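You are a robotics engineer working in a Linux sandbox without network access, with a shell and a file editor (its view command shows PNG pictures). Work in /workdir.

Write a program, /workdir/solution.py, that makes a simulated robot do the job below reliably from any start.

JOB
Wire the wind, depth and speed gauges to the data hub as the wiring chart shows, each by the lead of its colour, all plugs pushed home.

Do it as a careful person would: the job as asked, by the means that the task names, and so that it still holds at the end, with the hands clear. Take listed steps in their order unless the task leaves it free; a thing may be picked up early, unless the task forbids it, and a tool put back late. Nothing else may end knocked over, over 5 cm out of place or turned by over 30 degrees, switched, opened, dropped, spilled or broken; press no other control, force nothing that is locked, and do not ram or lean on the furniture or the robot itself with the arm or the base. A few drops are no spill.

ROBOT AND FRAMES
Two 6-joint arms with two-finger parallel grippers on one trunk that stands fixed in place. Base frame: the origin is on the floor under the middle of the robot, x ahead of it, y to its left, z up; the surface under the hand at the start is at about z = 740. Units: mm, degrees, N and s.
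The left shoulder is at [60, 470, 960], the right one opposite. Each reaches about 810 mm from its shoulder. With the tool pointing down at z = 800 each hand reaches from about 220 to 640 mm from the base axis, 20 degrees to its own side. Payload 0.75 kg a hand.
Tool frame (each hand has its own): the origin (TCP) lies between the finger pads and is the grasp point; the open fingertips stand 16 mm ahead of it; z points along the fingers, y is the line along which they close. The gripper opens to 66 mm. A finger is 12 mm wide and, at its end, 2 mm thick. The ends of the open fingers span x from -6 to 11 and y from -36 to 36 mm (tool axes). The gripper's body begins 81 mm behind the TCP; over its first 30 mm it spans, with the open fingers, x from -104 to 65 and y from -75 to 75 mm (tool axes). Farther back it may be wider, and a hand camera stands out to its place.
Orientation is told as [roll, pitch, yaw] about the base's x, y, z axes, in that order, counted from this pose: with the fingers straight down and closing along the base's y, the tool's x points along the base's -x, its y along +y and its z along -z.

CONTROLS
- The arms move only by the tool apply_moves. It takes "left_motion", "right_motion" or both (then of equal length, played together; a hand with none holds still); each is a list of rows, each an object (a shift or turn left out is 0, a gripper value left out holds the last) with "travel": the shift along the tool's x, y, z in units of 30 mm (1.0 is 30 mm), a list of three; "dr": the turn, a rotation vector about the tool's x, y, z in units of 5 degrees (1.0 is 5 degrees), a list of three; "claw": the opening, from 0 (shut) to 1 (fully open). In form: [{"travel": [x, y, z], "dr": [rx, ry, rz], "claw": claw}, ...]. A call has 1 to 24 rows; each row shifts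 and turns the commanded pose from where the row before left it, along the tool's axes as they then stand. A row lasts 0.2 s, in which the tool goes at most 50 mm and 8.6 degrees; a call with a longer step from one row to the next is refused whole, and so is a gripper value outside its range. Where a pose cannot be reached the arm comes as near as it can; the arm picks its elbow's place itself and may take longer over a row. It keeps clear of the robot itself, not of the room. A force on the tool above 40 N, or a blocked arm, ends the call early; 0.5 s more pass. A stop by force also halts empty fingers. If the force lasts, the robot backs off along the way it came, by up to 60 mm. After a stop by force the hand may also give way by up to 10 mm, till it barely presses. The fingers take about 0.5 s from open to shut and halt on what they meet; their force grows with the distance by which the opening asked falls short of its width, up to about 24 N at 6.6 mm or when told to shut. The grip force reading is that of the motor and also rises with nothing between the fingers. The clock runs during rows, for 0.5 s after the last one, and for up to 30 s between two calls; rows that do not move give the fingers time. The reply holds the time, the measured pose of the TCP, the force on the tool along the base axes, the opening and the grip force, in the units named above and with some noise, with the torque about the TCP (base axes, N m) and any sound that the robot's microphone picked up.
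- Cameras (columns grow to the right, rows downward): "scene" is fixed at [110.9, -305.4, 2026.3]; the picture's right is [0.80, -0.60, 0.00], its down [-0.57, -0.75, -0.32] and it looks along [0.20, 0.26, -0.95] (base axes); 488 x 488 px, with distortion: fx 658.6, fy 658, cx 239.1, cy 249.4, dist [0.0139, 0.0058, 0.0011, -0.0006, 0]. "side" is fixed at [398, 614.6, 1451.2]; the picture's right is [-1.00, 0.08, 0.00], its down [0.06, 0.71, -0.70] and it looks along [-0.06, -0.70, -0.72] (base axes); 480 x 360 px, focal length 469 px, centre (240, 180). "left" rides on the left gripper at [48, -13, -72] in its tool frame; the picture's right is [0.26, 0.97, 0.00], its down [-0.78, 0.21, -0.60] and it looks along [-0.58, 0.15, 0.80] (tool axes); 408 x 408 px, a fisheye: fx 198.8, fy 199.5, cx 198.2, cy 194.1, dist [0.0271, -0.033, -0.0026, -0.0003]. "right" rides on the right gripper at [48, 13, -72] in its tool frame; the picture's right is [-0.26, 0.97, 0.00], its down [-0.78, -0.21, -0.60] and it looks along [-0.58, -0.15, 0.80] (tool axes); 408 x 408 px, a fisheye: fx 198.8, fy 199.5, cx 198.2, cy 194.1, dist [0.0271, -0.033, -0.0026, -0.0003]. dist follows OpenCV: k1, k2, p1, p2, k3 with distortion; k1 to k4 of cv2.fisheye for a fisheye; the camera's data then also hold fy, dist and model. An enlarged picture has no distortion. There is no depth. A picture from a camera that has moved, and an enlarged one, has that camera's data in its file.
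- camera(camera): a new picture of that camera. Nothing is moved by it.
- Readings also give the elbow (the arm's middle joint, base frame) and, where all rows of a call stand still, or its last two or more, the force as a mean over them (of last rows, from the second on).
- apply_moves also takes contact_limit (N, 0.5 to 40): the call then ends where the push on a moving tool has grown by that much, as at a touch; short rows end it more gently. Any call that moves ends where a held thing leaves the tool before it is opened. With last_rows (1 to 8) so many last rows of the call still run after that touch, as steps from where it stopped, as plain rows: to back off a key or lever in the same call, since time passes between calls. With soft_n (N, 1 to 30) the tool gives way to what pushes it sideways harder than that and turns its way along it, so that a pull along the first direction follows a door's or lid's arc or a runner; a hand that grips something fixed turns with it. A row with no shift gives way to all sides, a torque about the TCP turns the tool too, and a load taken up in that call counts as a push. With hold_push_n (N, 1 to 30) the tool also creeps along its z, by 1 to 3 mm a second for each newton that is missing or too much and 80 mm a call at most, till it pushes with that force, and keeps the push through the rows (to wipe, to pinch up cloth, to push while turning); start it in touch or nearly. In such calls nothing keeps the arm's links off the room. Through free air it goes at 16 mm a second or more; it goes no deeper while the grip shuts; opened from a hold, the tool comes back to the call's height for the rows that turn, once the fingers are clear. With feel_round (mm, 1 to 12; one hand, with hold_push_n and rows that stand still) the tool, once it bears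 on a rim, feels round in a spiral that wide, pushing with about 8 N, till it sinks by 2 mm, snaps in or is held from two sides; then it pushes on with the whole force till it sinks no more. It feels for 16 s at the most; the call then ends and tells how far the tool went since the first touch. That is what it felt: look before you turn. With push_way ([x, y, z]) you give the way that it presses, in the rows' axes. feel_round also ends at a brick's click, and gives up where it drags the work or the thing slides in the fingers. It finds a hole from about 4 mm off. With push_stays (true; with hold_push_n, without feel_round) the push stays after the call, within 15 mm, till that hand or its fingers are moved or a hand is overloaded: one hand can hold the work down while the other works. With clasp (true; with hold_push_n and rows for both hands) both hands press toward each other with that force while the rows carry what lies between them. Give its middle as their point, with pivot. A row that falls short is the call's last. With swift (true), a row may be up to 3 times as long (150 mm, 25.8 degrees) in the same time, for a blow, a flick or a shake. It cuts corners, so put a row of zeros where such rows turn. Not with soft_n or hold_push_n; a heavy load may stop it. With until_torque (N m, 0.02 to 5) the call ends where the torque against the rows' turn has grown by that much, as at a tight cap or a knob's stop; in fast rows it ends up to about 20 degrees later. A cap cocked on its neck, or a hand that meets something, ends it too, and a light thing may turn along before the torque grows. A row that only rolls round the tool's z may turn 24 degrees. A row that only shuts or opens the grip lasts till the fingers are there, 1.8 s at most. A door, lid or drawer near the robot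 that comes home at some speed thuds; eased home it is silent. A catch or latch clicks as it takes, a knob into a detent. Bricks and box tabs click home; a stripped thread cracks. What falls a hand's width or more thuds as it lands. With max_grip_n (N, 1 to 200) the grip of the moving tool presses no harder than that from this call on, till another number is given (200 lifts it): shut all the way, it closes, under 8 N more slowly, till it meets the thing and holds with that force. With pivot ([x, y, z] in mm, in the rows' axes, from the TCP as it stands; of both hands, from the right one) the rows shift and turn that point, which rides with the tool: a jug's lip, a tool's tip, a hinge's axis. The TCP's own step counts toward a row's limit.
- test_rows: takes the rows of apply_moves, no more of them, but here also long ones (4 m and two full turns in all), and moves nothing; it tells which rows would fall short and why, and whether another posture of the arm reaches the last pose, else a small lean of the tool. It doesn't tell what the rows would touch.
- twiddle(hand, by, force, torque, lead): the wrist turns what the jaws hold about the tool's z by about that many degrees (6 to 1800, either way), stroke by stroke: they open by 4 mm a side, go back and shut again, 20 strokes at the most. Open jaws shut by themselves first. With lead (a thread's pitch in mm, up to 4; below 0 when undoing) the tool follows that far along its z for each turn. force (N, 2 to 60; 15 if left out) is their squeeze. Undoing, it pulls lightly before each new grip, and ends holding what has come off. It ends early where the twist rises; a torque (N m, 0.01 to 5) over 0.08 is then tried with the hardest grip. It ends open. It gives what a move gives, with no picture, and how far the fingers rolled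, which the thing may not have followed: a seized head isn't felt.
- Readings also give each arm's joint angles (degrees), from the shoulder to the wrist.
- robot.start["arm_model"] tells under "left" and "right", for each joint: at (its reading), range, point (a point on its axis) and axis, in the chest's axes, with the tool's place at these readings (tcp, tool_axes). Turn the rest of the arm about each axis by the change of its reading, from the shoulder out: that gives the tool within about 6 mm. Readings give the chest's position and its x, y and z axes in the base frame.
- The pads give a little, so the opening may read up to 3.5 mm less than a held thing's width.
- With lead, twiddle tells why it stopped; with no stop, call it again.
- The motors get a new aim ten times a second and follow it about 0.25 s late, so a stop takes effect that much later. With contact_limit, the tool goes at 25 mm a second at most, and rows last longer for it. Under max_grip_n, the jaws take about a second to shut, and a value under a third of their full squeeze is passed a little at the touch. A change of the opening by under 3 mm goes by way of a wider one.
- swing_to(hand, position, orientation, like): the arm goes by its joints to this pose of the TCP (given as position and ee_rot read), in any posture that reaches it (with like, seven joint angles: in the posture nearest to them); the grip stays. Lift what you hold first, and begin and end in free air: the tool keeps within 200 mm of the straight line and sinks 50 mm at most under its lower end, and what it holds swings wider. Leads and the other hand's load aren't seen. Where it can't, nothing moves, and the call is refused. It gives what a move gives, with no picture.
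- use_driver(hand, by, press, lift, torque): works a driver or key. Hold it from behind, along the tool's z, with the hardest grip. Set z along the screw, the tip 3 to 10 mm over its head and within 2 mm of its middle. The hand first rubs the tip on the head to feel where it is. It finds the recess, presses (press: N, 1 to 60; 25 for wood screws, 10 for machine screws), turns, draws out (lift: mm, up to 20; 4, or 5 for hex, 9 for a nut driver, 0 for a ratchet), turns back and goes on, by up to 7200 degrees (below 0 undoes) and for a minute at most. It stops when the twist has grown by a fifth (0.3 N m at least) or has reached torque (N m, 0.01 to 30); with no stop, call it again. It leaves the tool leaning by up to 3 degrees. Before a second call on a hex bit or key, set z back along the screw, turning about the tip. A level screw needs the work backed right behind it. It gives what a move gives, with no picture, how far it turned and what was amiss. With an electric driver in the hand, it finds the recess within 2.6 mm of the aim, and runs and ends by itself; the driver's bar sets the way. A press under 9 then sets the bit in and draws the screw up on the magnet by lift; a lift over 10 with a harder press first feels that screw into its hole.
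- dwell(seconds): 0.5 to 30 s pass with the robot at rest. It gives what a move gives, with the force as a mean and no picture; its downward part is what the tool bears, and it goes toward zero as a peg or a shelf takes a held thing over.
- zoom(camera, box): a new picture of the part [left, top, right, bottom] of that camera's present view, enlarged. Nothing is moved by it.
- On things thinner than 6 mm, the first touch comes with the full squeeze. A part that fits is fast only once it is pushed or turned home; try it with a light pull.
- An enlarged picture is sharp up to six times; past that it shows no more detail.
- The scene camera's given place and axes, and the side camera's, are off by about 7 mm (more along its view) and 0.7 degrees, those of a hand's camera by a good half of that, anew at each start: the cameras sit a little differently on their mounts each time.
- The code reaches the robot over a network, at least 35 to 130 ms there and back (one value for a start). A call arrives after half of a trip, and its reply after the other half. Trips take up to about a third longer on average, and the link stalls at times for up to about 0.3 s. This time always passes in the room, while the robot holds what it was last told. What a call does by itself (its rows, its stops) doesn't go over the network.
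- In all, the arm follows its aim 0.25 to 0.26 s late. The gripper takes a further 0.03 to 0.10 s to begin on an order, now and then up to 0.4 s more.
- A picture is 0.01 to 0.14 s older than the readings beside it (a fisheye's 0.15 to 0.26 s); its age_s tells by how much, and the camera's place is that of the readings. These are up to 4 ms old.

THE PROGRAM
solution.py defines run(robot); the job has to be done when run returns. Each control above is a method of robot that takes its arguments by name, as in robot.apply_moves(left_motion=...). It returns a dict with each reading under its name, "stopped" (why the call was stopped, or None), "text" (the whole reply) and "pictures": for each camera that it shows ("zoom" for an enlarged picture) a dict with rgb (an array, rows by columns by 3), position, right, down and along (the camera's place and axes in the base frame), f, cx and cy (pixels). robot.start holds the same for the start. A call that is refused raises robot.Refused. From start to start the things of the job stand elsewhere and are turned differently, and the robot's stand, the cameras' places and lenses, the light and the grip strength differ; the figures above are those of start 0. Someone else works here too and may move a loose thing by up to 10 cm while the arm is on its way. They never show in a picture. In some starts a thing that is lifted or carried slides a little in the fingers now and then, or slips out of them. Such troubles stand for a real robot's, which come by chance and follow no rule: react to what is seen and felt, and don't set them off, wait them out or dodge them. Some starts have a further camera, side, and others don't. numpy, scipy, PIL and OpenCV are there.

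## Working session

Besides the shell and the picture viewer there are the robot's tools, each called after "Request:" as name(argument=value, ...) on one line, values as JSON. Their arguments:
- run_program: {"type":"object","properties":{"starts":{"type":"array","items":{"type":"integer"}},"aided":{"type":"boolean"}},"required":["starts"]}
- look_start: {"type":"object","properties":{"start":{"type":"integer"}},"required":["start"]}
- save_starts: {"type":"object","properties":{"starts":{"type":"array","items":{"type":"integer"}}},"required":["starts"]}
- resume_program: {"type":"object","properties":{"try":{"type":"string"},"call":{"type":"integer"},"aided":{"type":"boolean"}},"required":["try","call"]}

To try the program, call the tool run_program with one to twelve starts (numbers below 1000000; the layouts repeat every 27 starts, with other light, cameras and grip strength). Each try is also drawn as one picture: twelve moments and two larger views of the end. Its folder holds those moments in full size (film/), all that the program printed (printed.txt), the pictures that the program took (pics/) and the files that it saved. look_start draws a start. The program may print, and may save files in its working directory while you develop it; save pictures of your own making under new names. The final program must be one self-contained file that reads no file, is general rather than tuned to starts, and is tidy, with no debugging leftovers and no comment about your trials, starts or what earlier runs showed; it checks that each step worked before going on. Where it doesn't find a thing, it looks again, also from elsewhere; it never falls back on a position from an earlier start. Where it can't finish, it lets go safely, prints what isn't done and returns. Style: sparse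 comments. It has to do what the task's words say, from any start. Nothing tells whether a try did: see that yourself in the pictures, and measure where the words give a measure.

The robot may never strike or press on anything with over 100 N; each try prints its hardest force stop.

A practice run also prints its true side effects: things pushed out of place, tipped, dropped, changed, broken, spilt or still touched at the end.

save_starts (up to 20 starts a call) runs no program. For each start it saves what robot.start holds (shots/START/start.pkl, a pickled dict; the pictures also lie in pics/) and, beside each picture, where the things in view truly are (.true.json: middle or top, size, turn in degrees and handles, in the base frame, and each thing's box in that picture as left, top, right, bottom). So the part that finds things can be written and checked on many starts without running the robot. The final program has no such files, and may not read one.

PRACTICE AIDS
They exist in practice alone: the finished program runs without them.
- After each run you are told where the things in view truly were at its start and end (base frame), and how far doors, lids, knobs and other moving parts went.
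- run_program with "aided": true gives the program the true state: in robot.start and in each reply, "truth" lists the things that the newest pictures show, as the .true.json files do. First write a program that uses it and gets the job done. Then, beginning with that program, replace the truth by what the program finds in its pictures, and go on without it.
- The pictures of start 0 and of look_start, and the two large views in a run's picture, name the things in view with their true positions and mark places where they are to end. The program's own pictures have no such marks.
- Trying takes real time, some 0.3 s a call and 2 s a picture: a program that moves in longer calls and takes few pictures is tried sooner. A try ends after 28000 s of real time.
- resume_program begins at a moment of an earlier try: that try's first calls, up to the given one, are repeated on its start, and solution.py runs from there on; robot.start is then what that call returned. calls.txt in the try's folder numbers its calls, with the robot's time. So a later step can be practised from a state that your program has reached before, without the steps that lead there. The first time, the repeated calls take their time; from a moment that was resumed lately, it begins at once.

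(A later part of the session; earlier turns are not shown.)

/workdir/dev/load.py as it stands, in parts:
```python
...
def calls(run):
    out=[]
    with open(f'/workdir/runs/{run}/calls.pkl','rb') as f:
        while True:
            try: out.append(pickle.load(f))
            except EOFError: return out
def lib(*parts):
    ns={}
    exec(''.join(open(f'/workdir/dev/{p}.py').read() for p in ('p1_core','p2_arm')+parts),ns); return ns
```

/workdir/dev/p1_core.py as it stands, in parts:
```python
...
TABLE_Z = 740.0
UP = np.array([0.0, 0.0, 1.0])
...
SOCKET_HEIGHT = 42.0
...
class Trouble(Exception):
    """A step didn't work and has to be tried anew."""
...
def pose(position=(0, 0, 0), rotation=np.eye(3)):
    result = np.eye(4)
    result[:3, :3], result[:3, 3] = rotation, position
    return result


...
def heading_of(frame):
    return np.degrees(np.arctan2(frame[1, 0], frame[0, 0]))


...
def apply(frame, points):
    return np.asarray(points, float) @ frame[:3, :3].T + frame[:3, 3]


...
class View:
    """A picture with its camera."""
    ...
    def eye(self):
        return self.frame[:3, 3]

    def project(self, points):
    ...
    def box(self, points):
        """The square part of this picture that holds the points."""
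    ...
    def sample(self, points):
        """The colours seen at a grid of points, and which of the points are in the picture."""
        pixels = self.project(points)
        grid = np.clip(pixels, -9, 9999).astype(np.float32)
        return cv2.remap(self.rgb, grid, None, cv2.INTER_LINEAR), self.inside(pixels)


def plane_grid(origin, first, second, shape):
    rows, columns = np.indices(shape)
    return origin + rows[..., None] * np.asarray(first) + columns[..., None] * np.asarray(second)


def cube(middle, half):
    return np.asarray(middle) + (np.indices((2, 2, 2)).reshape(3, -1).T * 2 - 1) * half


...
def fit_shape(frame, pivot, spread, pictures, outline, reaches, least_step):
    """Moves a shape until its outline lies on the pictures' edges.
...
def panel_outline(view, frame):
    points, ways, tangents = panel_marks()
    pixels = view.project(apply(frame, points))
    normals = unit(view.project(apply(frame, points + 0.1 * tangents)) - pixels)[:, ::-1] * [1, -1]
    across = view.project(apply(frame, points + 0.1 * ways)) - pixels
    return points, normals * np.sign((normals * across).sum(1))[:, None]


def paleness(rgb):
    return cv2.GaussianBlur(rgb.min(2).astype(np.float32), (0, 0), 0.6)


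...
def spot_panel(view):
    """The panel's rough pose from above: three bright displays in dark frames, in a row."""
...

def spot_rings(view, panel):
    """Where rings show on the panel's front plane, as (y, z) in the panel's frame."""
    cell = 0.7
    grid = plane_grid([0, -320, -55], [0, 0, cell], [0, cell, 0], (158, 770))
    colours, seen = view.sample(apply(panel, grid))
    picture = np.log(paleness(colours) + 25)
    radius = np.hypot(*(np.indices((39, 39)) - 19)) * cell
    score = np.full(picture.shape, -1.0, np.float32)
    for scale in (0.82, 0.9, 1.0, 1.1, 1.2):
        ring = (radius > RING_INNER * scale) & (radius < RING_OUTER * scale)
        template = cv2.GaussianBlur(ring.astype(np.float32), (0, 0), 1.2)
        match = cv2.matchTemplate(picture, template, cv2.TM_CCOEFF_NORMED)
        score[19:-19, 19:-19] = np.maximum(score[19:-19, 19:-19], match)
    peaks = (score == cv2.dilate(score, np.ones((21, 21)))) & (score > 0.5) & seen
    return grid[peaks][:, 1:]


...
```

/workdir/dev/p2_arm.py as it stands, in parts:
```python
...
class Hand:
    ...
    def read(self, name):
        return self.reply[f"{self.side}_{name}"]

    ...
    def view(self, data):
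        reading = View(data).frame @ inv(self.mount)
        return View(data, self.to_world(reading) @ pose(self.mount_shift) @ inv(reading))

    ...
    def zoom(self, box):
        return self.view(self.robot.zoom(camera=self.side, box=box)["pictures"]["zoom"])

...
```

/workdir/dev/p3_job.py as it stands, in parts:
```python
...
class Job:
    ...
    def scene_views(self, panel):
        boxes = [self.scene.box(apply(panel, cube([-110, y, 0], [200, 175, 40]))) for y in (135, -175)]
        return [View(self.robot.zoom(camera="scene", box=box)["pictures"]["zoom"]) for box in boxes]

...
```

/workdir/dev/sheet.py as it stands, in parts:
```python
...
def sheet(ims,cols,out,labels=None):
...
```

```bash
cd /workdir && cat dev/p3_job.py; cat dev/wrap.py dev/wrap2.py dev/build.py dev/load.py; ls runs/012_start0 runs/012_start0/dbg; cat runs/012_start0/printed.txt
```

```text
# ---------------------------------------------------------------- grips

def tool_pose(position, heading=0.0, pitch=0.0):
    return pose(position, turn([0, 0, heading]) @ turn([0, -pitch, 0]) @ TOOL_DOWN)


def grip_pose(pitch, heading=0.0):
    """The tool's pose in the frame of a plug that it grips from above."""
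    return tool_pose([-19, 0, 1 - PLUG_HALF], heading, pitch) @ pose(-FINGERTIP)


PLUGGING_GRIPS = (grip_pose(25), grip_pose(16))
MOVING_GRIPS = (grip_pose(15), grip_pose(0), grip_pose(25), grip_pose(0, 180), grip_pose(20, 180), grip_pose(-12))
HAND_CORNERS = np.array([[x, y, -81] for x in (-104, -20, 65) for y in (-70, 0, 70)] + [[60, 0, -60]], float)


def middle_of(plug):
    return apply(plug, PLUG_MIDDLE)


def distance(first, second):
    return np.linalg.norm(middle_of(first) - middle_of(second))


# ---------------------------------------------------------------- the job

class Job:
    def __init__(self, robot):
        self.robot = robot
        self.hands = [Hand(robot, side) for side in ("left", "right")]
        self.scene = View(robot.start["pictures"]["scene"])
        self.panel = None
        self.wiring = {}
        self.seated = set()
        self.top = None
        self.held = None

    def socket(self, y, roll=0.0):
        return self.panel @ pose([0, y, 0], turn([roll, 0, 0]))

    def open_sockets(self, colour):
        return sorted(y for y, wanted in self.wiring.items() if wanted == colour and y not in self.seated)

    def park(self, hand):
        rest = tool_pose([330, 470 * hand.sign, 1020])
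        if np.linalg.norm(hand.pose[:3, 3] - rest[:3, 3]) > 40:
            hand.move(raised(hand.pose, max(TABLE_Z + 160 - hand.pose[2, 3], 0)), rest)

    # Looking from above

    def scene_views(self, panel):
        boxes = [self.scene.box(apply(panel, cube([-110, y, 0], [200, 175, 40]))) for y in (135, -175)]
        return [View(self.robot.zoom(camera="scene", box=box)["pictures"]["zoom"]) for box in boxes]

    def find_panel(self):
        for _ in range(3):
            self.scene = View(self.robot.camera(camera="scene")["pictures"]["scene"])
            rough = spot_panel(self.scene)
            if rough is None:
                continue
            pictures = [(view, paleness(view.rgb)) for view in self.scene_views(rough)]
            panel, marks = fit_shape(rough, rough @ pose([40, -50, 50]), [8, 8, 0.01, 0.01, 0.01, 3], pictures,
                                     panel_outline, (5, 3, 2), 25)
            points = marks[0][0]
            if np.any([hits for _, hits in marks], 0)[points[:, 0] > 1].mean() > 0.5:
                return panel
        raise Trouble("the gauges aren't to be seen")

    def survey(self):
        """The loose plugs of each colour; a socket whose plug is gone counts as open again."""
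        views = [self.scene] + self.scene_views(self.panel)
        floor = PLUG_HALF - SOCKET_HEIGHT
        self.top = TopView(views[1:], self.panel @ pose([-160, -20, floor]), (165, 325))
        loose = {}
        for colour in set(self.wiring.values()):
            seated = [middle_of(self.socket(y)) for y in self.seated if self.wiring[y] == colour]
            shadows = [self.top.beneath(point, self.scene.eye) for point in seated]
            found = [plug for score, plug in self.top.plugs(colour)
                     if score > 0.42 and all(np.linalg.norm(middle_of(plug) - shadow) > 12 for shadow in shadows)]
            loose[colour] = found[:len(self.open_sockets(colour))]
        return loose

    def prepare(self, hand):
        """Ties a hand's readings to its fingertips and to the panel."""
        y = 95 if hand.sign > 0 else -137
        for back in (220, 245, 195):
            stations = [self.panel @ tool_pose([d - back, y + d, 70]) for d in (-20, 0, 20)]
            hand.move(raised(stations[0], 80), opening=FULL_OPENING)
            if hand.find_fingertips(stations):
                break
        for aside, back in ((0, 87), (-25, 110), (25, 130)):
            hand.move(self.panel @ tool_pose([-back, y + aside, 76], pitch=40), rest=3)
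            view = hand.look()
            seen = match_rings(view, self.panel)
            if seen is not None:
                hand.correct(self.panel @ inv(seen), [view])
                shares = hand.sight_panel(self.panel, [view], [8, 8, 8, 3, 3, 3], (3, 2, 1, 1))
                if sum(share > 0.6 for share in shares.values()) >= 3:
                    return
        raise Trouble(f"the {hand.side} hand doesn't see the sockets")

    # Planning

    def fits(self, hand, tool):
        """Whether a hand can stand there, clear of the panel and above what stands beside it."""
        x, y, z = apply(inv(self.panel) @ tool, HAND_CORNERS).T
        needed = np.where(x > -15, np.clip(42 + 0.5 * x, 35, 80), np.where((y < -320) | (y > 235), 24, -30))
        return bool(np.all(z > needed)) and hand.ease(tool) > 0

    def roll_for(self, hand, grip, y):
        """The least roll about the pin with which a hand reaches a socket."""
        for roll in -hand.sign * np.arange(0, 31, 5):
            if hand.ease(self.socket(y, roll) @ pose([3, 0, 0]) @ grip) > 2:
                return roll
        return None

    def takers(self, y):
        """The hands and grips that can plug into a socket, the handiest first."""
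        options = [(self.roll_for(hand, grip, y), rank, hand, grip)
                   for hand in self.hands for rank, grip in enumerate(PLUGGING_GRIPS)]
        options = sorted((o for o in options if o[0] is not None), key=lambda o: abs(o[0]) + 12 * o[1])
        return [(hand, grip) for _, _, hand, grip in options]

    def resting_places(self, colour, plug):
        """Places on the counter where a plug could be put down, the best first."""
        taken = np.any([mask for name, mask in self.top.masks.items() if name != colour], 0)
        taken |= cv2.morphologyEx(np.uint8(self.top.masks[colour]), cv2.MORPH_OPEN, np.ones((7, 7))) > 0
        taken &= np.linalg.norm(self.top.grid - middle_of(plug), axis=2) > 22
        room = cv2.distanceTransform(np.uint8(~taken), cv2.DIST_L2, 5) * self.top.CELL
        anchors = [self.socket(y) for y in self.seated if self.wiring[y] == colour]
        places = []
        for x in range(-190, -69, 15):
            for y in range(-270, 201, 15):
                for heading in range(-60, 61, 20):
                    place = self.panel @ level_pose([x, y, PLUG_HALF - SOCKET_HEIGHT], heading) @ pose(-PLUG_MIDDLE)
                    spine = apply(place, np.outer([5, -10, -20, -30, -45], [1, 0, 0]))
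                    clear = (self.top.at(room, spine) + [15, 0, 0, 0, 10]).min()
                    stretch = sum(max(distance(place, anchor) - 260, 0) for anchor in anchors)
                    turning = abs(wrap(heading_of(place) - heading_of(plug)))
                    cost = -min(clear, 40) + 0.06 * distance(place, plug) + 0.08 * abs(heading) + 0.04 * turning
                    places.append((cost + stretch, place))
        return [place for _, place in sorted(places, key=lambda entry: entry[0])]

    def plan(self, colour, plug, y):
        """A hand and grip for a plug, and where to put it down if no hand can plug it in from there."""
        takers = self.takers(y)
        for hand, grip in takers:
            if self.fits(hand, plug @ grip):
                return hand, grip, None
        givers = [(hand, grip) for grip in MOVING_GRIPS for hand in self.hands if self.fits(hand, plug @ grip)]
        for place in self.resting_places(colour, plug):
            if any(taker.near(place @ grip, 15) and self.fits(taker, place @ grip) for taker, grip in takers[:2]):
                for hand, grip in givers:
                    if hand.near(place @ grip, 0) and self.fits(hand, place @ grip):
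                        return hand, grip, place
        raise Trouble(f"no hand can take the {colour} plug to its socket")

    def choose(self, loose):
        """The plug to take next, with its colour and socket."""
        for colour in LEAD_ORDER:
            sockets = self.open_sockets(colour)
            plugs = sorted(loose[colour], key=lambda plug: apply(inv(self.panel), middle_of(plug))[1])
            if not plugs:
                continue
            if len(plugs) < len(sockets):
                pairs = [(plugs[0], min(sockets, key=lambda y: distance(plugs[0], self.socket(y))))]
            else:
                pairs = zip(plugs, sockets)
            return (colour, *max(pairs, key=lambda pair: distance(pair[0], self.socket(pair[1]))))
        raise Trouble("no loose plug is to be seen")

    # Handling

    def pick(self, hand, colour, plug, grip):
        hand.move(raised(plug @ grip, 140), raised(plug @ grip, 55), opening=APPROACH_OPENING, rest=2)
        near = TopView([hand.look()], pose(middle_of(plug)), (70, 70)).plugs(colour)
        if not near:
            raise Trouble(f"the {colour} plug isn't where it was")
        plug = max(near, key=lambda entry: entry[0] - distance(entry[1], plug) / 150)[1]
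        for _ in range(3):
            if not self.fits(hand, plug @ grip):
                raise Trouble(f"the {colour} plug has moved out of reach")
            hand.move(raised(plug @ grip, 32), step=10, rest=2)
            view = hand.zoom(hand.box(apply(plug, cube([-20, 0, 0], [32, 16, 14]))))
            seen, share = fit_plug(view, colour, plug, [4, 4, 3, 3, 3, 8], (6, 4, 2, 1, 1))
            if share < 0.45:
                raise Trouble(f"the {colour} plug isn't clearly to be seen")
            middle = middle_of(seen)
            middle[2] = max(middle[2], TABLE_Z + PLUG_HALF - 2)
            before, plug = plug, level_pose(middle, heading_of(seen)) @ pose(-PLUG_MIDDLE)
            if distance(before, plug) < 7 and abs(wrap(heading_of(before) - heading_of(plug))) < 10:
                break
        hand.move(raised(plug @ grip, 18), step=6)
        hand.move(plug @ grip, step=4)
        hand.grip(0)
        self.held = inv(grip)
        if not 13.0 < hand.width < 17.5:
            raise Trouble(f"the fingers closed to {hand.width} mm, not on the {colour} plug alone")
        hand.move(raised(hand.pose, 30), step=8, rest=2)

    def measure_held(self, hand, colour, view):
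        plug, share = fit_plug(view, colour, hand.pose @ self.held, [4, 1.5, 3, 2, 8, 2], (6, 4, 2, 1, 1))
        if share < 0.45:
            raise Trouble(f"the {colour} plug isn't in the fingers as it should be")
        self.held = inv(hand.pose) @ plug

    def carry(self, hand, goal):
        """Takes the held plug over the other leads to a pose."""
        ends = [hand.pose @ self.held, goal]
        height = TABLE_Z + SOCKET_HEIGHT + 30
        stations = [raised(end, max(height - end[2, 3], 0)) for end in ends] + [goal]
        hand.move(*[station @ inv(self.held) for station in stations], step=15, rest=2)

    def let_go(self, hand):
        hand.move(hand.pose)
        hand.grip(APPROACH_OPENING)
        away = np.cross(np.cross(hand.pose[:3, 1], UP), hand.pose[:3, 1])
        self.held = None
        hand.move(pose(55 * away) @ hand.pose, step=10)

    def put_down(self, hand, place):
        self.carry(hand, raised(place, 12))
        hand.move(place @ inv(self.held), step=4)
        self.let_go(hand)

    def pin_tip(self, hand, socket):
        """Where the held plug's pin ends, in the socket's frame."""
        return apply(inv(socket) @ hand.pose @ self.held, [PIN_LENGTH, 0, 0])

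    def aim(self, socket, depth, aside=(0, 0)):
        """The tool's pose that brings the pin's end to a depth in the socket."""
        return socket @ pose([depth - PIN_LENGTH, *aside]) @ inv(self.held)

    def sight(self, hand, colour, y, reaches):
        """Measures the socket and the held plug with the same camera; tells how well the ring showed."""
        points = np.vstack([apply(hand.pose @ self.held, cube([-20, 0, 0], [22, 11, 11])),
                            apply(self.socket(y), cube([0, 0, 0], [0, 13, 13]))])
        views = [hand.look(), hand.zoom(hand.box(points))]
        shares = hand.sight_panel(self.panel, views, [3, 3, 3, 1, 1, 1], reaches)
        self.measure_held(hand, colour, views[1])
        return shares[y]

    def enter(self, hand, socket, aside):
        """Nudges the pin into the socket's mouth."""
        hand.move(self.aim(socket, -2.5, aside), step=1.5)
        for _ in range(6):
            hand.move(self.aim(socket, 4.5, aside), step=1.0, way=socket[:3, 0])
            if self.pin_tip(hand, socket)[0] > 2.2:
                return True
        return False

    def push_home(self, hand, colour, y, socket):
        for force in (4, 9, 13, 17, 22):
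            tip = self.pin_tip(hand, socket)
            if np.hypot(*tip[1:]) > 3.5:
                return False
            hand.move(self.aim(socket, max(tip[0], PIN_LENGTH), tip[1:]), step=1.0, rest=3, way=socket[:3, 0], force=force)
            if "snap" in hand.reply["text"]:
                break
        hand.move(hand.pose, rest=2)
        self.sight(hand, colour, y, (2, 1, 1))
        return self.pin_tip(hand, socket)[0] > PIN_LENGTH - 0.8

    def plug_in(self, hand, colour, y, grip):
        socket = self.socket(y, self.roll_for(hand, grip, y))
        self.carry(hand, socket @ pose([-35 - PIN_LENGTH, 0, 0]))
        if self.sight(hand, colour, y, (5, 3, 2, 1, 1)) < 0.3:
            raise Trouble("the socket isn't clearly to be seen")
        for aside in ((0, 0), (0, -1.3), (0, 1.3), (1.3, 0), (-1.3, 0)):
            hand.move(self.aim(socket, -9), step=4, rest=2)
            self.sight(hand, colour, y, (2, 1, 1))
            if self.enter(hand, socket, aside) and self.push_home(hand, colour, y, socket):
                self.seated.add(y)
                self.let_go(hand)
                return
        raise Trouble(f"the {colour} plug doesn't go home")

    def recover(self, hand):
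        """Puts down what the hand may hold and takes it out of the way."""
        if self.held is not None and hand.width > 8:
            plug = inv(self.panel) @ hand.pose @ self.held
            back = pose([min(-70 - plug[0, 3], 0), 0, 0]) if plug[2, 3] > -15 else np.eye(4)
            place = self.panel @ back @ level_pose([*plug[:2, 3], PLUG_HALF - SOCKET_HEIGHT], heading_of(plug))
            hand.move(self.panel @ back @ plug @ inv(self.held), place @ inv(self.held), step=6)
        self.let_go(hand)

    def step(self, loose):
        colour, plug, y = self.choose(loose)
        hand, grip, place = self.plan(colour, plug, y)
        try:
            self.pick(hand, colour, plug, grip)
            if place is None:
                self.plug_in(hand, colour, y, grip)
            else:
                self.put_down(hand, place)
        except Trouble:
            self.recover(hand)
        self.park(hand)

    def run(self):
        for hand in self.hands:
            self.park(hand)
        self.panel = self.find_panel()
        self.wiring = {55.0: "yellow", -137.5: "yellow", 0.0: "blue", 137.5: "blue", -55.0: "red", -237.5: "red"}
        for hand in self.hands:
            self.prepare(hand)
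            self.park(hand)
        for _ in range(16):
            loose = self.survey()
            if len(self.seated) == len(self.wiring):
                return
            self.step(loose)


LEAD_ORDER = ("red", "blue", "yellow")


def run(robot):
    Job(robot).run()


# ================================================================ DEV WRAPPER
import pickle as _pk, os as _os, time as _time, traceback as _tb, functools as _ft
np.set_printoptions(suppress=True, linewidth=220, precision=1)
_N = [0]; _STATE = {'t': 0, 'calls': 0, 'truth': None}
_os.makedirs('dbg', exist_ok=True)
def _save(tag, obj):
    _N[0] += 1
    _pk.dump(obj, open(f'dbg/{_N[0]:04d}_{tag}.pkl', 'wb'))
    return _N[0]
def say(*a):
    print(f"[{_STATE['calls']:3d} {_STATE['t']:5.0f}]", *a, flush=True)
def fp(T): return f"{T[:3,3]} r{turn_vector(T[:3,:3])}"
def truth_plugs():
    return [(t['name'][0], t['centre'], round(wrap(t['yaw'] + 90)), t['tilt']) for t in (_STATE['truth'] or []) if 'plug' in t['name']]
class _Rec:
    def __init__(s, robot): s._r = robot; s.start = robot.start; s.Refused = robot.Refused; s.f = open('calls.pkl', 'wb')
    def __getattr__(s, name):
        def call(**kw):
            r = getattr(s._r, name)(**kw)
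            _STATE['calls'] += 1; _STATE['t'] = r.get('time', _STATE['t']) or _STATE['t']
            if r.get('truth'): _STATE['truth'] = r['truth']
            _pk.dump((name, kw, r), s.f); s.f.flush()
            for l in (r.get('text') or '').split('\n'):
                if 'sound' in l.lower() or 'heard' in l.lower(): say('   SOUND', l)
            if r.get('stopped'): say('   STOP', r['stopped'])
            return r
        return call
_fit0 = fit_shape
def fit_shape(frame, pivot, spread, pictures, outline, reaches, least_step):
    out, marks = _fit0(frame, pivot, spread, pictures, outline, reaches, least_step)
    _N[0] += 1
    for k, ((view, _), (pts, hits)) in enumerate(zip(pictures, marks)):
        im = np.ascontiguousarray(view.rgb[..., ::-1])
        im = cv2.resize(im, None, fx=1.5, fy=1.5)
        for u, h in zip(view.project(apply(out, pts)), hits):
            if np.all(np.abs(u) < 2000): cv2.circle(im, tuple(int(v) for v in ((u + .5) * 1.5 - .5).round()), 1, (0, 255, 0) if h else (255, 0, 255), -1)
        if view.eye[2] < 1300: im = im[::-1, ::-1]
        cv2.imwrite(f"dbg/{_STATE['calls']:03d}_{_N[0]:03d}_{outline.__name__[:-8]}{k}.jpg", im, [1, 88])
    return out, marks
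def _trace(cls, name, show=lambda r, *a, **k: r):
    f = getattr(cls, name)
    @_ft.wraps(f)
    def g(*a, **k):
        try: r = f(*a, **k)
        except Trouble as e:
            say(name, 'TROUBLE', e); raise
        say(name, show(r, *a, **k))
        return r
    setattr(cls, name, g)
_trace(Hand, 'find_fingertips', lambda r, h, *a: f"{h.side} {r} {h.mount_shift}")

_rel = lambda j, T: f"{apply(inv(j.panel), middle_of(T))} h{heading_of(T):.0f}"
_trace(Job, 'find_panel', lambda r, j: fp(r))
def _sv(r, j):
    im = np.ascontiguousarray(j.top.rgb[::-1, ::-1, ::-1])
    for c, ps in r.items():
        for p in ps:
            q = apply(inv(j.top.frame), apply(p, [[10, 0, 0], [-17, 0, 0]]))[:, :2] / j.top.CELL + np.array(im.shape[:2]) / 2
            q = (np.array(im.shape[:2]) - 1 - q)[:, ::-1].astype(int)
            cv2.line(im, tuple(map(int, q[0])), tuple(map(int, q[1])), (0, 255, 0), 1)
    cv2.imwrite(f"dbg/top{_STATE['calls']:03d}.png", im)
    return ' | '.join(c[0] + ': ' + ', '.join(_rel(j, p) for p in ps) for c, ps in sorted(r.items())) + f" seated {sorted(j.seated)}"
_trace(Job, 'survey', _sv)
def _gp(g): return f"pitch {np.degrees(np.arcsin(np.hypot(g[0,2], g[1,2]))):.0f}{' flip' if g[0,0] > 0 else ''}"
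_trace(Job, 'plan', lambda r, j, c, p, y: f"{c} {_rel(j, p)} -> {y}: {r[0].side} {_gp(r[1])} " + (f"RELAY to {_rel(j, r[2])}" if r[2] is not None else f"roll {j.roll_for(r[0], r[1], y)}"))
_trace(Job, 'pick', lambda r, j, h, *a: f"width {h.width}")
_trace(Job, 'sight', lambda r, j, h, c, y, *a: f"ring {r:.2f} tip {j.pin_tip(h, j.socket(y))} apex {apply(inv(j.held), FINGERTIP)} pitch {np.degrees(np.arcsin(j.held[2,0])):.1f} shift {h.shift} tilt {turn_vector(h.tilt)}")
_trace(Job, 'enter', lambda r, j, h, s, a: f"{r} {a} {j.pin_tip(h, s)}")
_trace(Job, 'push_home', lambda r, j, h, c, y, s: f"{r} {j.pin_tip(h, s)}")
_trace(Job, 'put_down', lambda *a: '')
_trace(Job, 'plug_in', lambda *a: '')
_trace(Job, 'recover', lambda *a: '')
_fp0 = fit_plug
def fit_plug(*a):
    r = _fp0(*a)
    if r[1] < 0.65: say('   low plug share', round(r[1], 2))
    return r
_run0 = run
def run(robot):
    robot = _Rec(robot)
    try: _run0(robot)
    finally:
        say('END'); print('.' * 5)
import sys
parts = ['p1_core', 'p2_arm'] + sys.argv[1:]
open('/workdir/solution.py', 'w').write(''.join(open(f'/workdir/dev/{p}.py').read() for p in parts))
compile(open('/workdir/solution.py').read(), 'solution.py', 'exec')
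import pickle,glob,os,sys
import numpy as np
np.set_printoptions(suppress=True,linewidth=220,precision=2)
def calls(run):
    out=[]
    with open(f'/workdir/runs/{run}/calls.pkl','rb') as f:
        while True:
            try: out.append(pickle.load(f))
            except EOFError: return out
def lib(*parts):
    ns={}
    exec(''.join(open(f'/workdir/dev/{p}.py').read() for p in ('p1_core','p2_arm')+parts),ns); return ns
runs/012_start0:
calls.pkl
calls.txt
dbg
film
film.png
pics
printed.txt
solution.py

runs/012_start0/dbg:
005_001_panel0.jpg
005_001_panel1.jpg
008_002_panel0.jpg
008_002_panel1.jpg
011_003_panel0.jpg
011_003_panel1.jpg
[ 11     7] find_panel TROUBLE the gauges aren't to be seen
[ 11     7] END
.....
Traceback (most recent call last):
  File "solution.py", line 1061, in run
    try: _run0(robot)
         ~~~~~^^^^^^^
  File "solution.py", line 978, in run
    Job(robot).run()
    ~~~~~~~~~~~~~~^^
  File "solution.py", line 962, in run
    self.panel = self.find_panel()
                 ~~~~~~~~~~~~~~~^^
  File "solution.py", line 1024, in g
    try: r = f(*a, **k)
             ~^^^^^^^^^
  File "solution.py", line 726, in find_panel
    raise Trouble("the gauges aren't to be seen")
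<run_path>.Trouble: the gauges aren't to be seen
```

```bash
cd /workdir && python3 dev/sheet.py /tmp/s.png 2 runs/012_start0/dbg/005_001_panel0.jpg runs/012_start0/dbg/005_001_panel1.jpg; cat dev/sheet.py; wc -l solution.py
```

```text
import sys,cv2,numpy as np,os
def sheet(ims,cols,out,labels=None):
    H=max(i.shape[0] for i in ims);W=max(i.shape[1] for i in ims)
    rows=(len(ims)+cols-1)//cols
    S=np.zeros((rows*H,cols*W,3),np.uint8)
    for k,im in enumerate(ims):
        im=im.copy()
        if labels: cv2.putText(im,str(labels[k]),(4,16),0,0.5,(0,255,0),1,cv2.LINE_AA)
        S[k//cols*H:k//cols*H+im.shape[0],k%cols*W:k%cols*W+im.shape[1]]=im
    cv2.imwrite(out,S)
if __name__=='__main__':
    out,cols,*fs=sys.argv[1:]
    sheet([cv2.imread(f) for f in fs],int(cols),out,[os.path.basename(f)[:-4] for f in fs])
1063 solution.py
```

View /tmp/s.png

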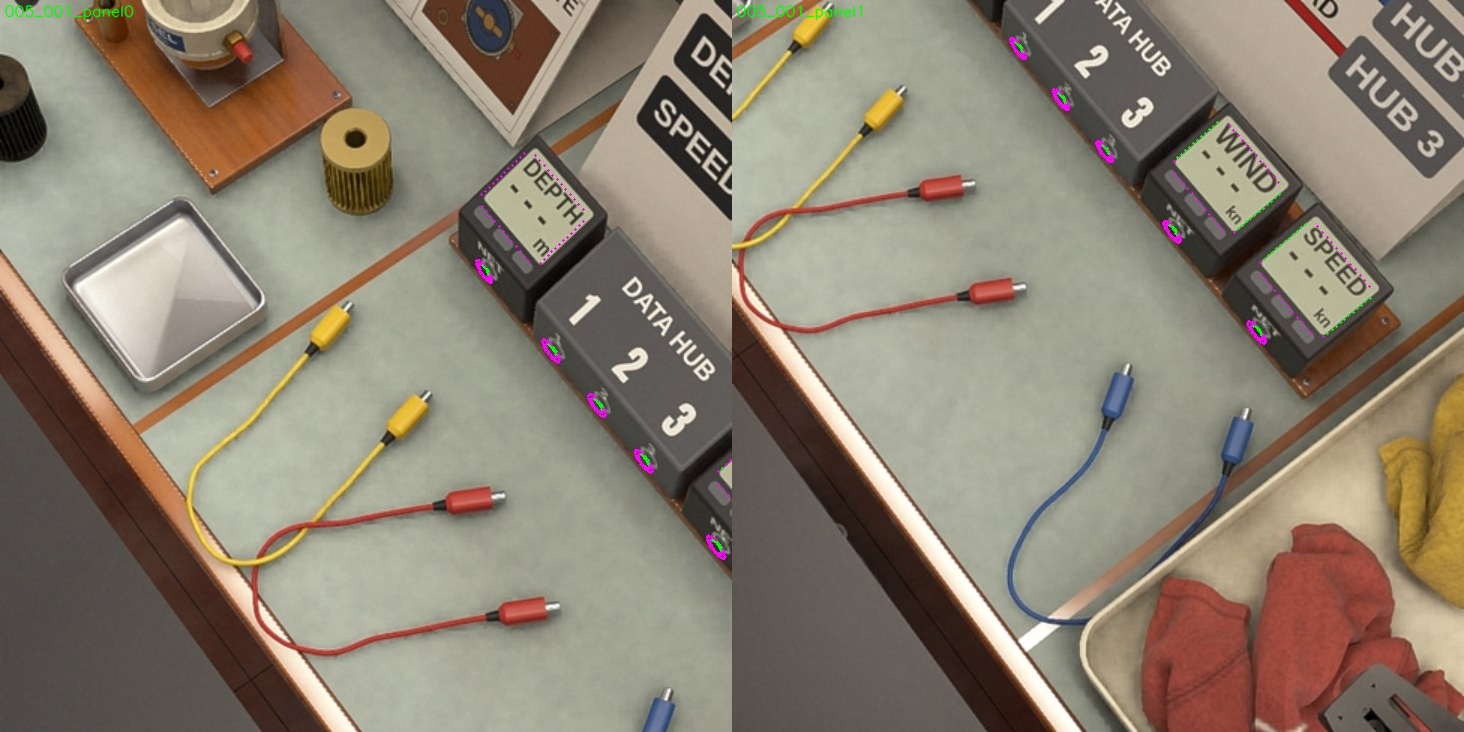

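```bash
cd /workdir && cat > /tmp/a.py <<'E'
import sys; sys.path.insert(0,'dev')
from load import *
import cv2
L=lib('p3_job'); globals().update(L)
c=calls('012_start0')
for i,(n,k,r) in enumerate(c): print(i,n,k if n!='apply_moves' else '')
scene=View(c[2][2]['pictures']['scene'])
rough=spot_panel(scene); print(rough[:3,3],heading_of(rough))
views=[View(c[i][2]['pictures']['zoom']) for i in (3,4)]
pictures=[(v,paleness(v.rgb)) for v in views]
for reaches in [(5,3,2),(8,5,3,2),(12,8,5,3,2)]:
    panel,marks=fit_shape(rough, rough @ pose([40, -50, 50]), [8, 8, 0.01, 0.01, 0.01, 3], pictures, panel_outline, reaches, 25)
    pts=marks[0][0]
    print(reaches,panel[:3,3],heading_of(panel),np.any([h for _,h in marks],0)[pts[:,0]>1].mean())
E
python3 /tmp/a.py; grep -n "fit_shape" -B8 -A3 dev/x1.py | head -60
```

```text
0 apply_moves 
1 apply_moves 
2 camera {'camera': 'scene'}
3 zoom {'camera': 'scene', 'box': [82, 55, 345, 318]}
4 zoom {'camera': 'scene', 'box': [170, 163, 452, 444]}
5 camera {'camera': 'scene'}
6 zoom {'camera': 'scene', 'box': [82, 55, 345, 318]}
7 zoom {'camera': 'scene', 'box': [170, 163, 452, 444]}
8 camera {'camera': 'scene'}
9 zoom {'camera': 'scene', 'box': [82, 55, 345, 318]}
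10 zoom {'camera': 'scene', 'box': [170, 163, 452, 444]}
[525.  46. 782.] 0.0
(5, 3, 2) [525.88  48.42 782.  ] -0.29851090353136955 0.3055555555555556
(8, 5, 3, 2) [528.92  49.01 782.  ] -1.0952415568440772 0.4930555555555556
(12, 8, 5, 3, 2) [529.17  48.97 782.  ] -1.0967789138878274 0.4791666666666667
7-    robot = _Rec(robot)
8-    hands = {s: Hand(robot, s) for s in ('left', 'right')}
9-    for h in hands.values(): h.move(tool_pose([330, 470 * h.sign, 1020]))
10-    whole = View(robot.camera(camera='scene')['pictures']['scene'])
11-    P = spot_panel(whole)
12-    def zooms(P, x0, x1):
13-        return [View(robot.zoom(camera='scene', box=whole.box(apply(P, cube([(x0+x1)/2, y, 0], [(x1-x0)/2, 170, 40]))))['pictures']['zoom']) for y in (125, -185)]
14-    vs = zooms(P, -310, 90)
15:    P, m = fit_shape(P, P @ pose([40, -50, 50]), [8, 8, .01, .01, .01, 3], [(v, paleness(v.rgb)) for v in vs], panel_outline, (5, 3, 2), 25)
16-    say('panel', fp(P))
17-    tv = TopView([whole] + vs, P @ pose([-165, -35, -34]), (165, 320))
18-    cv2.imwrite('top.png', tv.rgb[::-1, ::-1, ::-1])
```

```bash
cd /workdir && cat >> /tmp/a.py <<'E'
ims=[]
for (v,_),(pts,h) in zip(pictures,marks):
    s=3
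    im=cv2.resize(np.ascontiguousarray(v.rgb[...,::-1]),None,fx=s,fy=s,interpolation=cv2.INTER_CUBIC)
    for u,hh in zip(v.project(apply(panel,pts)),h):
        cv2.circle(im,tuple(int(x) for x in ((u+.5)*s-.5).round()),1,(0,255,0) if hh else (255,0,255),-1)
    ims.append(im)
cv2.imwrite('/tmp/s.png',np.hstack([ims[0][220:920,850:1464],ims[1][150:850,750:1400]]))
E
python3 /tmp/a.py >/dev/null
```

```text
(no output)
```

View /tmp/s.png

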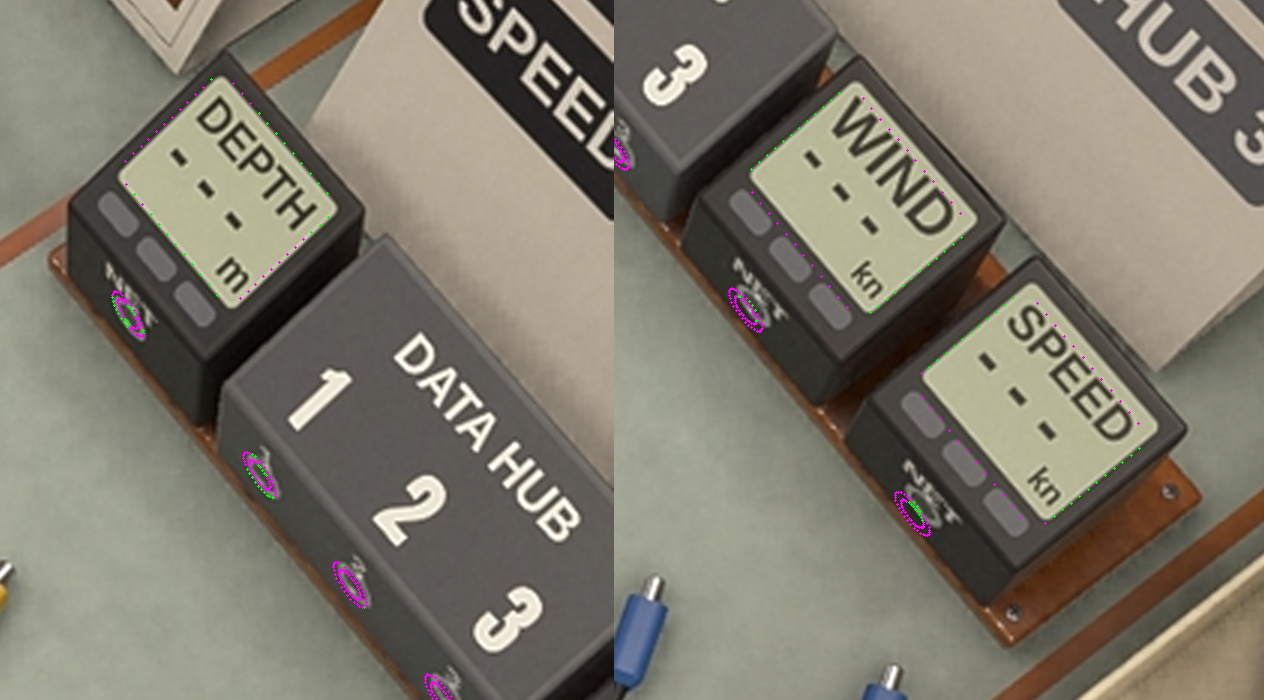

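```bash
cd /workdir && python3 - <<'E'
import re
p='dev/p1_core.py'; s=open(p).read()
s=s.replace('''def paleness(rgb):''','''def display_outline(view, frame):
    points, normals = panel_outline(view, frame)
    return points[points[:, 0] > 1], normals[points[:, 0] > 1]


def paleness(rgb):''')
s=s.replace('''def spot_rings(view, panel):''','''def fit_displays(views, rough):
    """The panel's pose from the displays' edges, and the share of them that bears it out."""
    pictures = [(view, cv2.morphologyEx(paleness(view.rgb), cv2.MORPH_CLOSE, np.ones((5, 5)))) for view in views]
    panel, marks = fit_shape(rough, rough @ pose([40, -50, 50]), [10, 10, 12, 0.01, 0.01, 3], pictures,
                             display_outline, (12, 8, 5, 3), 25)
    return panel, np.any([hits for _, hits in marks], 0).mean()


def spot_rings(view, panel):''')
open(p,'w').write(s)
p='dev/p3_job.py'; s=open(p).read()
a=s.index('    def scene_views'); b=s.index('    def survey')
s=s[:a]+'''    def scene_views(self, panel):
        boxes = [self.scene.box(apply(panel, cube([-110, y, 0], [200, 175, 40]))) for y in (135, -175)]
        return [View(self.robot.zoom(camera="scene", box=box)["pictures"]["zoom"], self.scene_shift) for box in boxes]

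    def find_panel(self):
        """The panel's pose; its known height sets the scene camera's right."""
        for _ in range(3):
            self.scene = View(self.robot.camera(camera="scene")["pictures"]["scene"])
            rough = spot_panel(self.scene)
            if rough is None:
                continue
            panel, share = fit_displays(self.scene_views(rough), rough)
            if share > 0.55:
                self.scene_shift = pose((TABLE_Z + SOCKET_HEIGHT - panel[2, 3]) * UP)
                self.scene.frame = self.scene_shift @ self.scene.frame
                return self.scene_shift @ panel
        raise Trouble("the gauges aren't to be seen")

'''+s[b:]
s=s.replace('''        self.panel = None
''','''        self.scene_shift = np.eye(4)
        self.panel = None
''')
open(p,'w').write(s)
E
cat > /tmp/a.py <<'E'
import sys; sys.path.insert(0,'dev')
from load import *
import cv2
L=lib('p3_job'); globals().update(L)
for run in sorted(os.listdir('runs')):
    try: c=calls(run)
    except Exception as e: continue
    sc=[r for n,k,r in c if n=='camera' and k['camera']=='scene']
    zs=[r for n,k,r in c if n=='zoom' and k['camera']=='scene']
    if not sc or len(zs)<2: continue
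    scene=View(sc[0]['pictures']['scene'])
    rough=spot_panel(scene)
    if rough is None: print(run,'none'); continue
    views=[View(z['pictures']['zoom']) for z in zs[:2]]
    panel,share=fit_displays(views,rough)
    print(run,rough[:3,3],heading_of(rough),panel[:3,3],heading_of(panel),share)
E
python3 /tmp/a.py
```

```text
008_start0 [525.  46. 782.] 0.0 [533.36  49.63 775.34] -0.21641283197161332 1.0
010_start0 [525.  46. 782.] 0.0 [533.36  49.63 775.34] -0.21651151722581 1.0
011_start0 [525.  46. 782.] 0.0 [533.36  49.63 775.34] -0.21651151722581 1.0
012_start0 [525.  46. 782.] 0.0 [533.38  49.65 775.31] -0.20474184886175625 1.0
```

```bash
cd /workdir && python3 dev/build.py p3_job wrap wrap2
```

```text
(no output)
```

Request:
run_program(starts=[0])

```text
start 0: the program crashed; ended at 245 s after 161 calls; force stops 0; side effects: none; picture: runs/013_start0/film.png
truly, at the start (base frame, mm): yellow lead middle [297.0, 165.0, 744.0]; yellow plug middle [406.0, 237.0, 748.0], turned -74.0 degrees; yellow plug middle [409.0, 141.0, 748.0], turned -77.0 degrees; red lead middle [295.0, 62.0, 744.0]; red plug middle [407.0, 59.0, 748.0], turned -118.0 degrees; red plug middle [386.0, -33.0, 748.0], turned -118.0 degrees; blue lead middle [332.0, -235.0, 743.0]; blue plug middle [412.0, -157.0, 748.0], turned -58.0 degrees; blue plug middle [462.0, -238.0, 748.0], turned -58.0 degrees; scrap tray middle [320.0, 335.0, 752.0], turned -90.0 degrees; new filter element middle [500.0, 328.0, 776.0], turned -90.0 degrees; red t-shirt middle [365.0, -409.0, 767.0], its own corners (two of the hem, then the upper outer ends) [[393.0, -422.0, 746.0], [404.0, -399.0, 746.0], [354.0, -317.0, 745.0], [458.0, -485.0, 745.0]], the middle of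 its top edge [351.0, -453.0, 745.0], 25% lying open; washing basket middle [488.0, -398.0, 765.0], turned -90.0 degrees; yellow t-shirt middle [593.0, -392.0, 778.0], its own corners (two of the hem, then the upper outer ends) [[610.0, -370.0, 745.0], [602.0, -421.0, 746.0], [630.0, -474.0, 745.0], [543.0, -344.0, 745.0]], the middle of its top edge [596.0, -421.0, 811.0], 18% lying open
truly, at the end (base frame, mm): yellow lead middle [400.0, 163.0, 745.0]; yellow plug middle [438.0, 262.0, 748.0], turned -61.0 degrees; yellow plug middle [510.0, 222.0, 748.0], turned -25.0 degrees; red lead middle [428.0, 41.0, 756.0]; red plug middle [507.0, -2.0, 781.0], turned -91.0 degrees; red plug middle [474.0, -69.0, 748.0], turned -121.0 degrees; blue lead middle [431.0, 123.0, 767.0]; blue plug middle [507.0, 190.0, 781.0], turned 135.0 degrees; blue plug middle [508.0, 53.0, 781.0], turned -90.0 degrees; tee bolt middle [419.0, 557.0, 807.0], turned -140.0 degrees; clogged filter element middle [305.0, 535.0, 776.0], turned -90.0 degrees; red t-shirt middle [365.0, -409.0, 767.0], its own corners (two of the hem, then the upper outer ends) [[393.0, -422.0, 746.0], [404.0, -399.0, 746.0], [354.0, -317.0, 745.0], [458.0, -485.0, 745.0]], the middle of its top edge [351.0, -453.0, 745.0], 25% lying open; scrap tray middle [320.0, 335.0, 752.0], turned -90.0 degrees; washing basket middle [488.0, -398.0, 765.0], turned -90.0 degrees; new filter element middle [500.0, 328.0, 776.0], turned -90.0 degrees; filter lid middle [520.0, 662.0, 776.0], turned -90.0 degrees
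38 -> 0.0: right pitch 25 roll 20
[111   172] pick width 14.9
[115   178] sight ring 0.69 tip [-39.5  -2.9  -4.4] apex [-18.    0.4  -7.6] pitch 23.9 shift [ 2.9  4.2 -2.1] tilt [-2.8 -2.3  4.6]
[118   181] sight ring 0.55 tip [-8.1 -0.5 -0.7] apex [-18.3   0.3  -7.6] pitch 24.0 shift [ 3.   3.4 -2.6] tilt [-2.8 -2.5  4.4]
[120   185] enter True (0, 0) [ 3.1  0.4 -0.5]
[122   190]    SOUND heard: snap
[125   191] sight ring 0.17 tip [10.5 -0.2  1.2] apex [-17.9   0.4  -8.3] pitch 21.2 shift [ 2.7  3.  -2.5] tilt [-2.9 -2.6  4.2]
[125   191] push_home True [10.5  0.2  1.2]
[128   195] plug_in 
[132   201] survey b: [-105.   -68.8  -34. ] h7 | r:  | y: [-97.5  56.2 -34. ] h60, [-158.7   90.   -34. ] h52 seated [-237.5, -55.0, 0.0]
[132   201] plan blue [-105.   -68.8  -34. ] h7 -> 137.5: left pitch 25 roll 0
[141   217] pick width 15.1
[144   222] sight ring 1.00 tip [-38.   -4.5   2.5] apex [-18.7  -0.6  -5.8] pitch 24.6 shift [ 4.9 -5.7 -1.5] tilt [-0.1 -0.5 -1. ]
[147   225] sight ring 0.64 tip [-8.1 -1.8  0.2] apex [-18.4  -0.6  -6. ] pitch 24.8 shift [ 5.1 -6.  -1.3] tilt [ 0.2 -0.6 -0.8]
[149   229] enter True (0, 0) [ 2.6 -0.2 -0.4]
[152   235]    SOUND heard: snap
[155   236] sight ring 0.23 tip [10.   0.1  1.5] apex [-18.6  -0.7  -6.4] pitch 20.9 shift [ 5.2 -6.2 -1.1] tilt [ 0.1 -0.6 -0.8]
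[155   236] push_home True [10.   0.1  1.5]
[158   241] plug_in 
[161   245] survey b:  | r:  | y: [-86.2 210.  -34. ] h30, [-13.8 171.2 -34. ] h60 seated [-237.5, -55.0, 0.0, 137.5]
[161   245] plan TROUBLE no hand can take the yellow plug to its socket
[161   245] END
.....
Traceback (most recent call last):
  File "solution.py", line 1075, in run
    try: _run0(robot)
         ~~~~~^^^^^^^
  File "solution.py", line 992, in run
    Job(robot).run()
    ~~~~~~~~~~~~~~^^
  File "solution.py", line 985, in run
    self.step(loose)
    ~~~~~~~~~^^^^^^^
  File "solution.py", line 962, in step
    hand, grip, place = self.plan(colour, plug, y)
                        ~~~~~~~~~^^^^^^^^^^^^^^^^^
  File "solution.py", line 1038, in g
    try: r = f(*a, **k)
             ~^^^^^^^^^
  File "solution.py", line 829, in plan
    raise Trouble(f"no hand can take the {colour} plug to its socket")
<run_path>.Trouble: no hand can take the yellow plug to its socket
```

```bash
cd /workdir && head -40 runs/013_start0/printed.txt; python3 dev/sheet.py /tmp/s.png 3 runs/013_start0/dbg/top*.png
```

```text
[  5     7] find_panel [533.4  49.7 782. ] r[-0.  -0.  -0.2]
[ 12    16] find_fingertips left True [-6.9  2.   1.6]
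[ 22    32] find_fingertips right True [ 3.   0.5 -2.7]
[ 27    40] survey b: [ -63.8 -292.5  -34. ] h30, [-113.8 -210.   -34. ] h30 | r: [-120.     7.5  -34. ] h-30, [-140.   -86.2  -34. ] h-30 | y: [-116.2   88.7  -34. ] h15, [-118.8  185.   -34. ] h15 seated []
[ 27    40] plan red [-140.   -86.2  -34. ] h-30 -> -237.5: right pitch 25 roll 0
[ 36    56] pick width 15.1
[ 39    61] sight ring 0.91 tip [-37.3  -0.9   2.4] apex [-18.8   0.5  -7.6] pitch 23.5 shift [ 4.   3.7 -1.5] tilt [-2.8 -0.9  5.4]
[ 42    63] sight ring 0.69 tip [-10.8  -0.1  -1.9] apex [-18.5   0.5  -7.3] pitch 23.5 shift [ 4.2  3.1 -1.1] tilt [-3.  -1.   5.4]
[ 44    68] enter True (0, 0) [2.9 0.2 0.1]
[ 46    72]    SOUND heard: snap
[ 49    73] sight ring 0.20 tip [11.1  0.1  0.6] apex [-18.6   0.6  -7.6] pitch 22.7 shift [ 3.9  3.1 -1. ] tilt [-3.  -0.8  5.1]
[ 49    73] push_home True [11.1  0.1  0.6]
[ 52    77] plug_in 
[ 55    81] survey b: [ -63.8 -292.5  -34. ] h30, [-113.8 -210.   -34. ] h30 | r: [-43.7   8.7 -34. ] h30 | y: [-152.5  130.   -34. ] h60, [-110.   55.  -34.] h75 seated [-237.5]
[ 55    81] plan red [-43.7   8.7 -34. ] h30 -> -55.0: left pitch 25 roll -5
[ 64    96] pick width 15.1
[ 67   100] sight ring 0.81 tip [-35.1   1.1   0. ] apex [-18.   -0.5  -2.6] pitch 24.8 shift [ 4.4 -6.9  1.4] tilt [-0.8 -0.2 -0.4]
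[ 70   102] sight ring 0.58 tip [-10.   -0.3  -1.2] apex [-18.6   0.1  -2.9] pitch 24.6 shift [ 4.5 -5.6 -0.3] tilt [ 0.1 -0.3 -0.6]
[ 72   106] enter True (0, 0) [ 2.9 -0.2 -0.3]
[ 76   114]    SOUND heard: snap
[ 79   115] sight ring 0.11 tip [9.9 0.1 0.2] apex [-17.6   0.   -3.1] pitch 21.5 shift [ 4.9 -5.8 -0.2] tilt [ 0.2 -0.3 -0.6]
[ 79   115] push_home True [9.9 0.1 0.2]
[ 82   120] plug_in 
[ 86   126] survey b: [ -63.8 -292.5  -34. ] h30, [-113.8 -210.   -34. ] h30 | r:  | y: [-100.    61.2  -34. ] h82, [-156.2  117.5  -34. ] h67 seated [-237.5, -55.0]
[ 86   126] plan blue [-113.8 -210.   -34. ] h30 -> 137.5: right pitch 15 RELAY to [ -85. -120.  -34.] h-40
[ 94   140] pick width 15.7
[ 97   149]    SOUND heard: pop
[100   152] put_down 
[103   158] survey b: [-106.2  -86.2  -34. ] h-0, [ -65.  -288.7  -34. ] h-38 | r:  | y: [-97.5  56.2 -34. ] h60, [-158.7   90.   -34. ] h52 seated [-237.5, -55.0]
[103   158] plan blue [ -65.  -288.7  -34. ] h-38 -> 0.0: right pitch 25 roll 20
[111   172] pick width 14.9
[115   178] sight ring 0.69 tip [-39.5  -2.9  -4.4] apex [-18.    0.4  -7.6] pitch 23.9 shift [ 2.9  4.2 -2.1] tilt [-2.8 -2.3  4.6]
[118   181] sight ring 0.55 tip [-8.1 -0.5 -0.7] apex [-18.3   0.3  -7.6] pitch 24.0 shift [ 3.   3.4 -2.6] tilt [-2.8 -2.5  4.4]
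[120   185] enter True (0, 0) [ 3.1  0.4 -0.5]
[122   190]    SOUND heard: snap
[125   191] sight ring 0.17 tip [10.5 -0.2  1.2] apex [-17.9   0.4  -8.3] pitch 21.2 shift [ 2.7  3.  -2.5] tilt [-2.9 -2.6  4.2]
[125   191] push_home True [10.5  0.2  1.2]
[128   195] plug_in 
[132   201] survey b: [-105.   -68.8  -34. ] h7 | r:  | y: [-97.5  56.2 -34. ] h60, [-158.7   90.   -34. ] h52 seated [-237.5, -55.0, 0.0]
[132   201] plan blue [-105.   -68.8  -34. ] h7 -> 137.5: left pitch 25 roll 0
```

View /tmp/s.png

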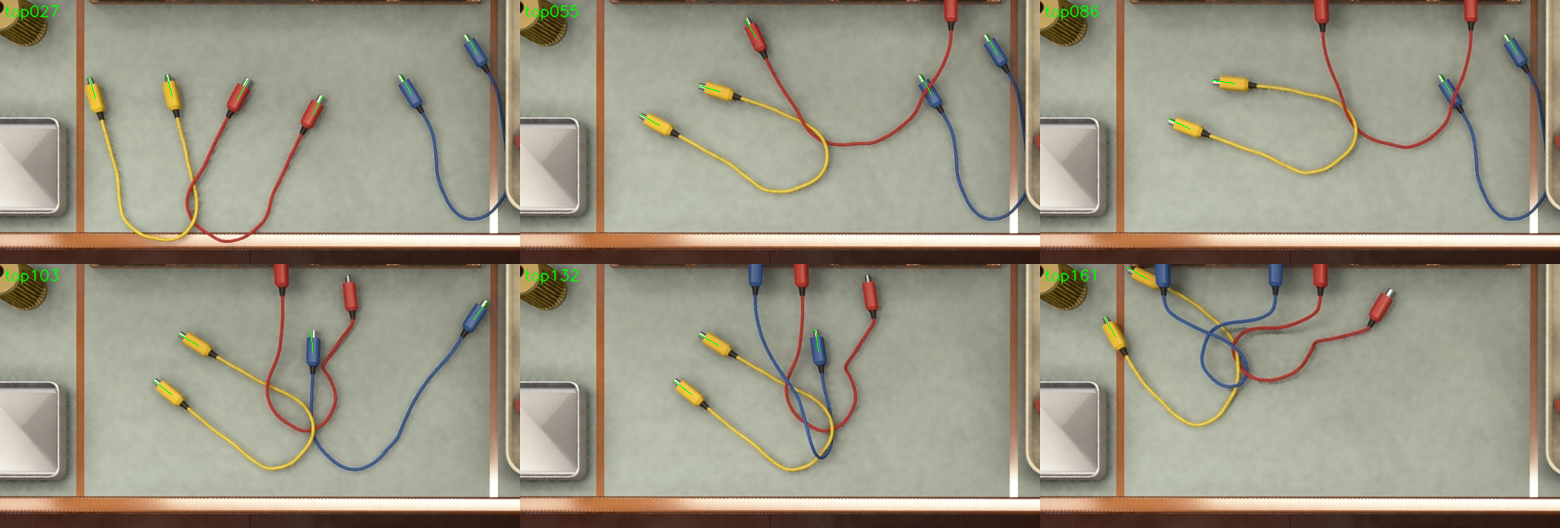

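```bash
cd /workdir && cat > /tmp/a.py <<'E'
import sys; sys.path.insert(0,'dev')
from load import *
from sheet import sheet
import cv2, json
L=lib('p3_job'); globals().update(L)
ims=[]
for n in range(27):
    st=pickle.load(open(f'shots/{n}/start.pkl','rb'))
    v=View(st['pictures']['scene'])
    g=plane_grid([600,420,745],[-1.5,0,0],[0,-1.5,0],(270,520))
    im,seen=v.sample(g)
    ims.append(np.ascontiguousarray(im[...,::-1]))
sheet(ims[:15],3,'/tmp/s.png',list(range(15)))
sheet(ims[15:],3,'/tmp/s2.png',list(range(15,27)))
E
python3 /tmp/a.py
```

```text
(no output)
```

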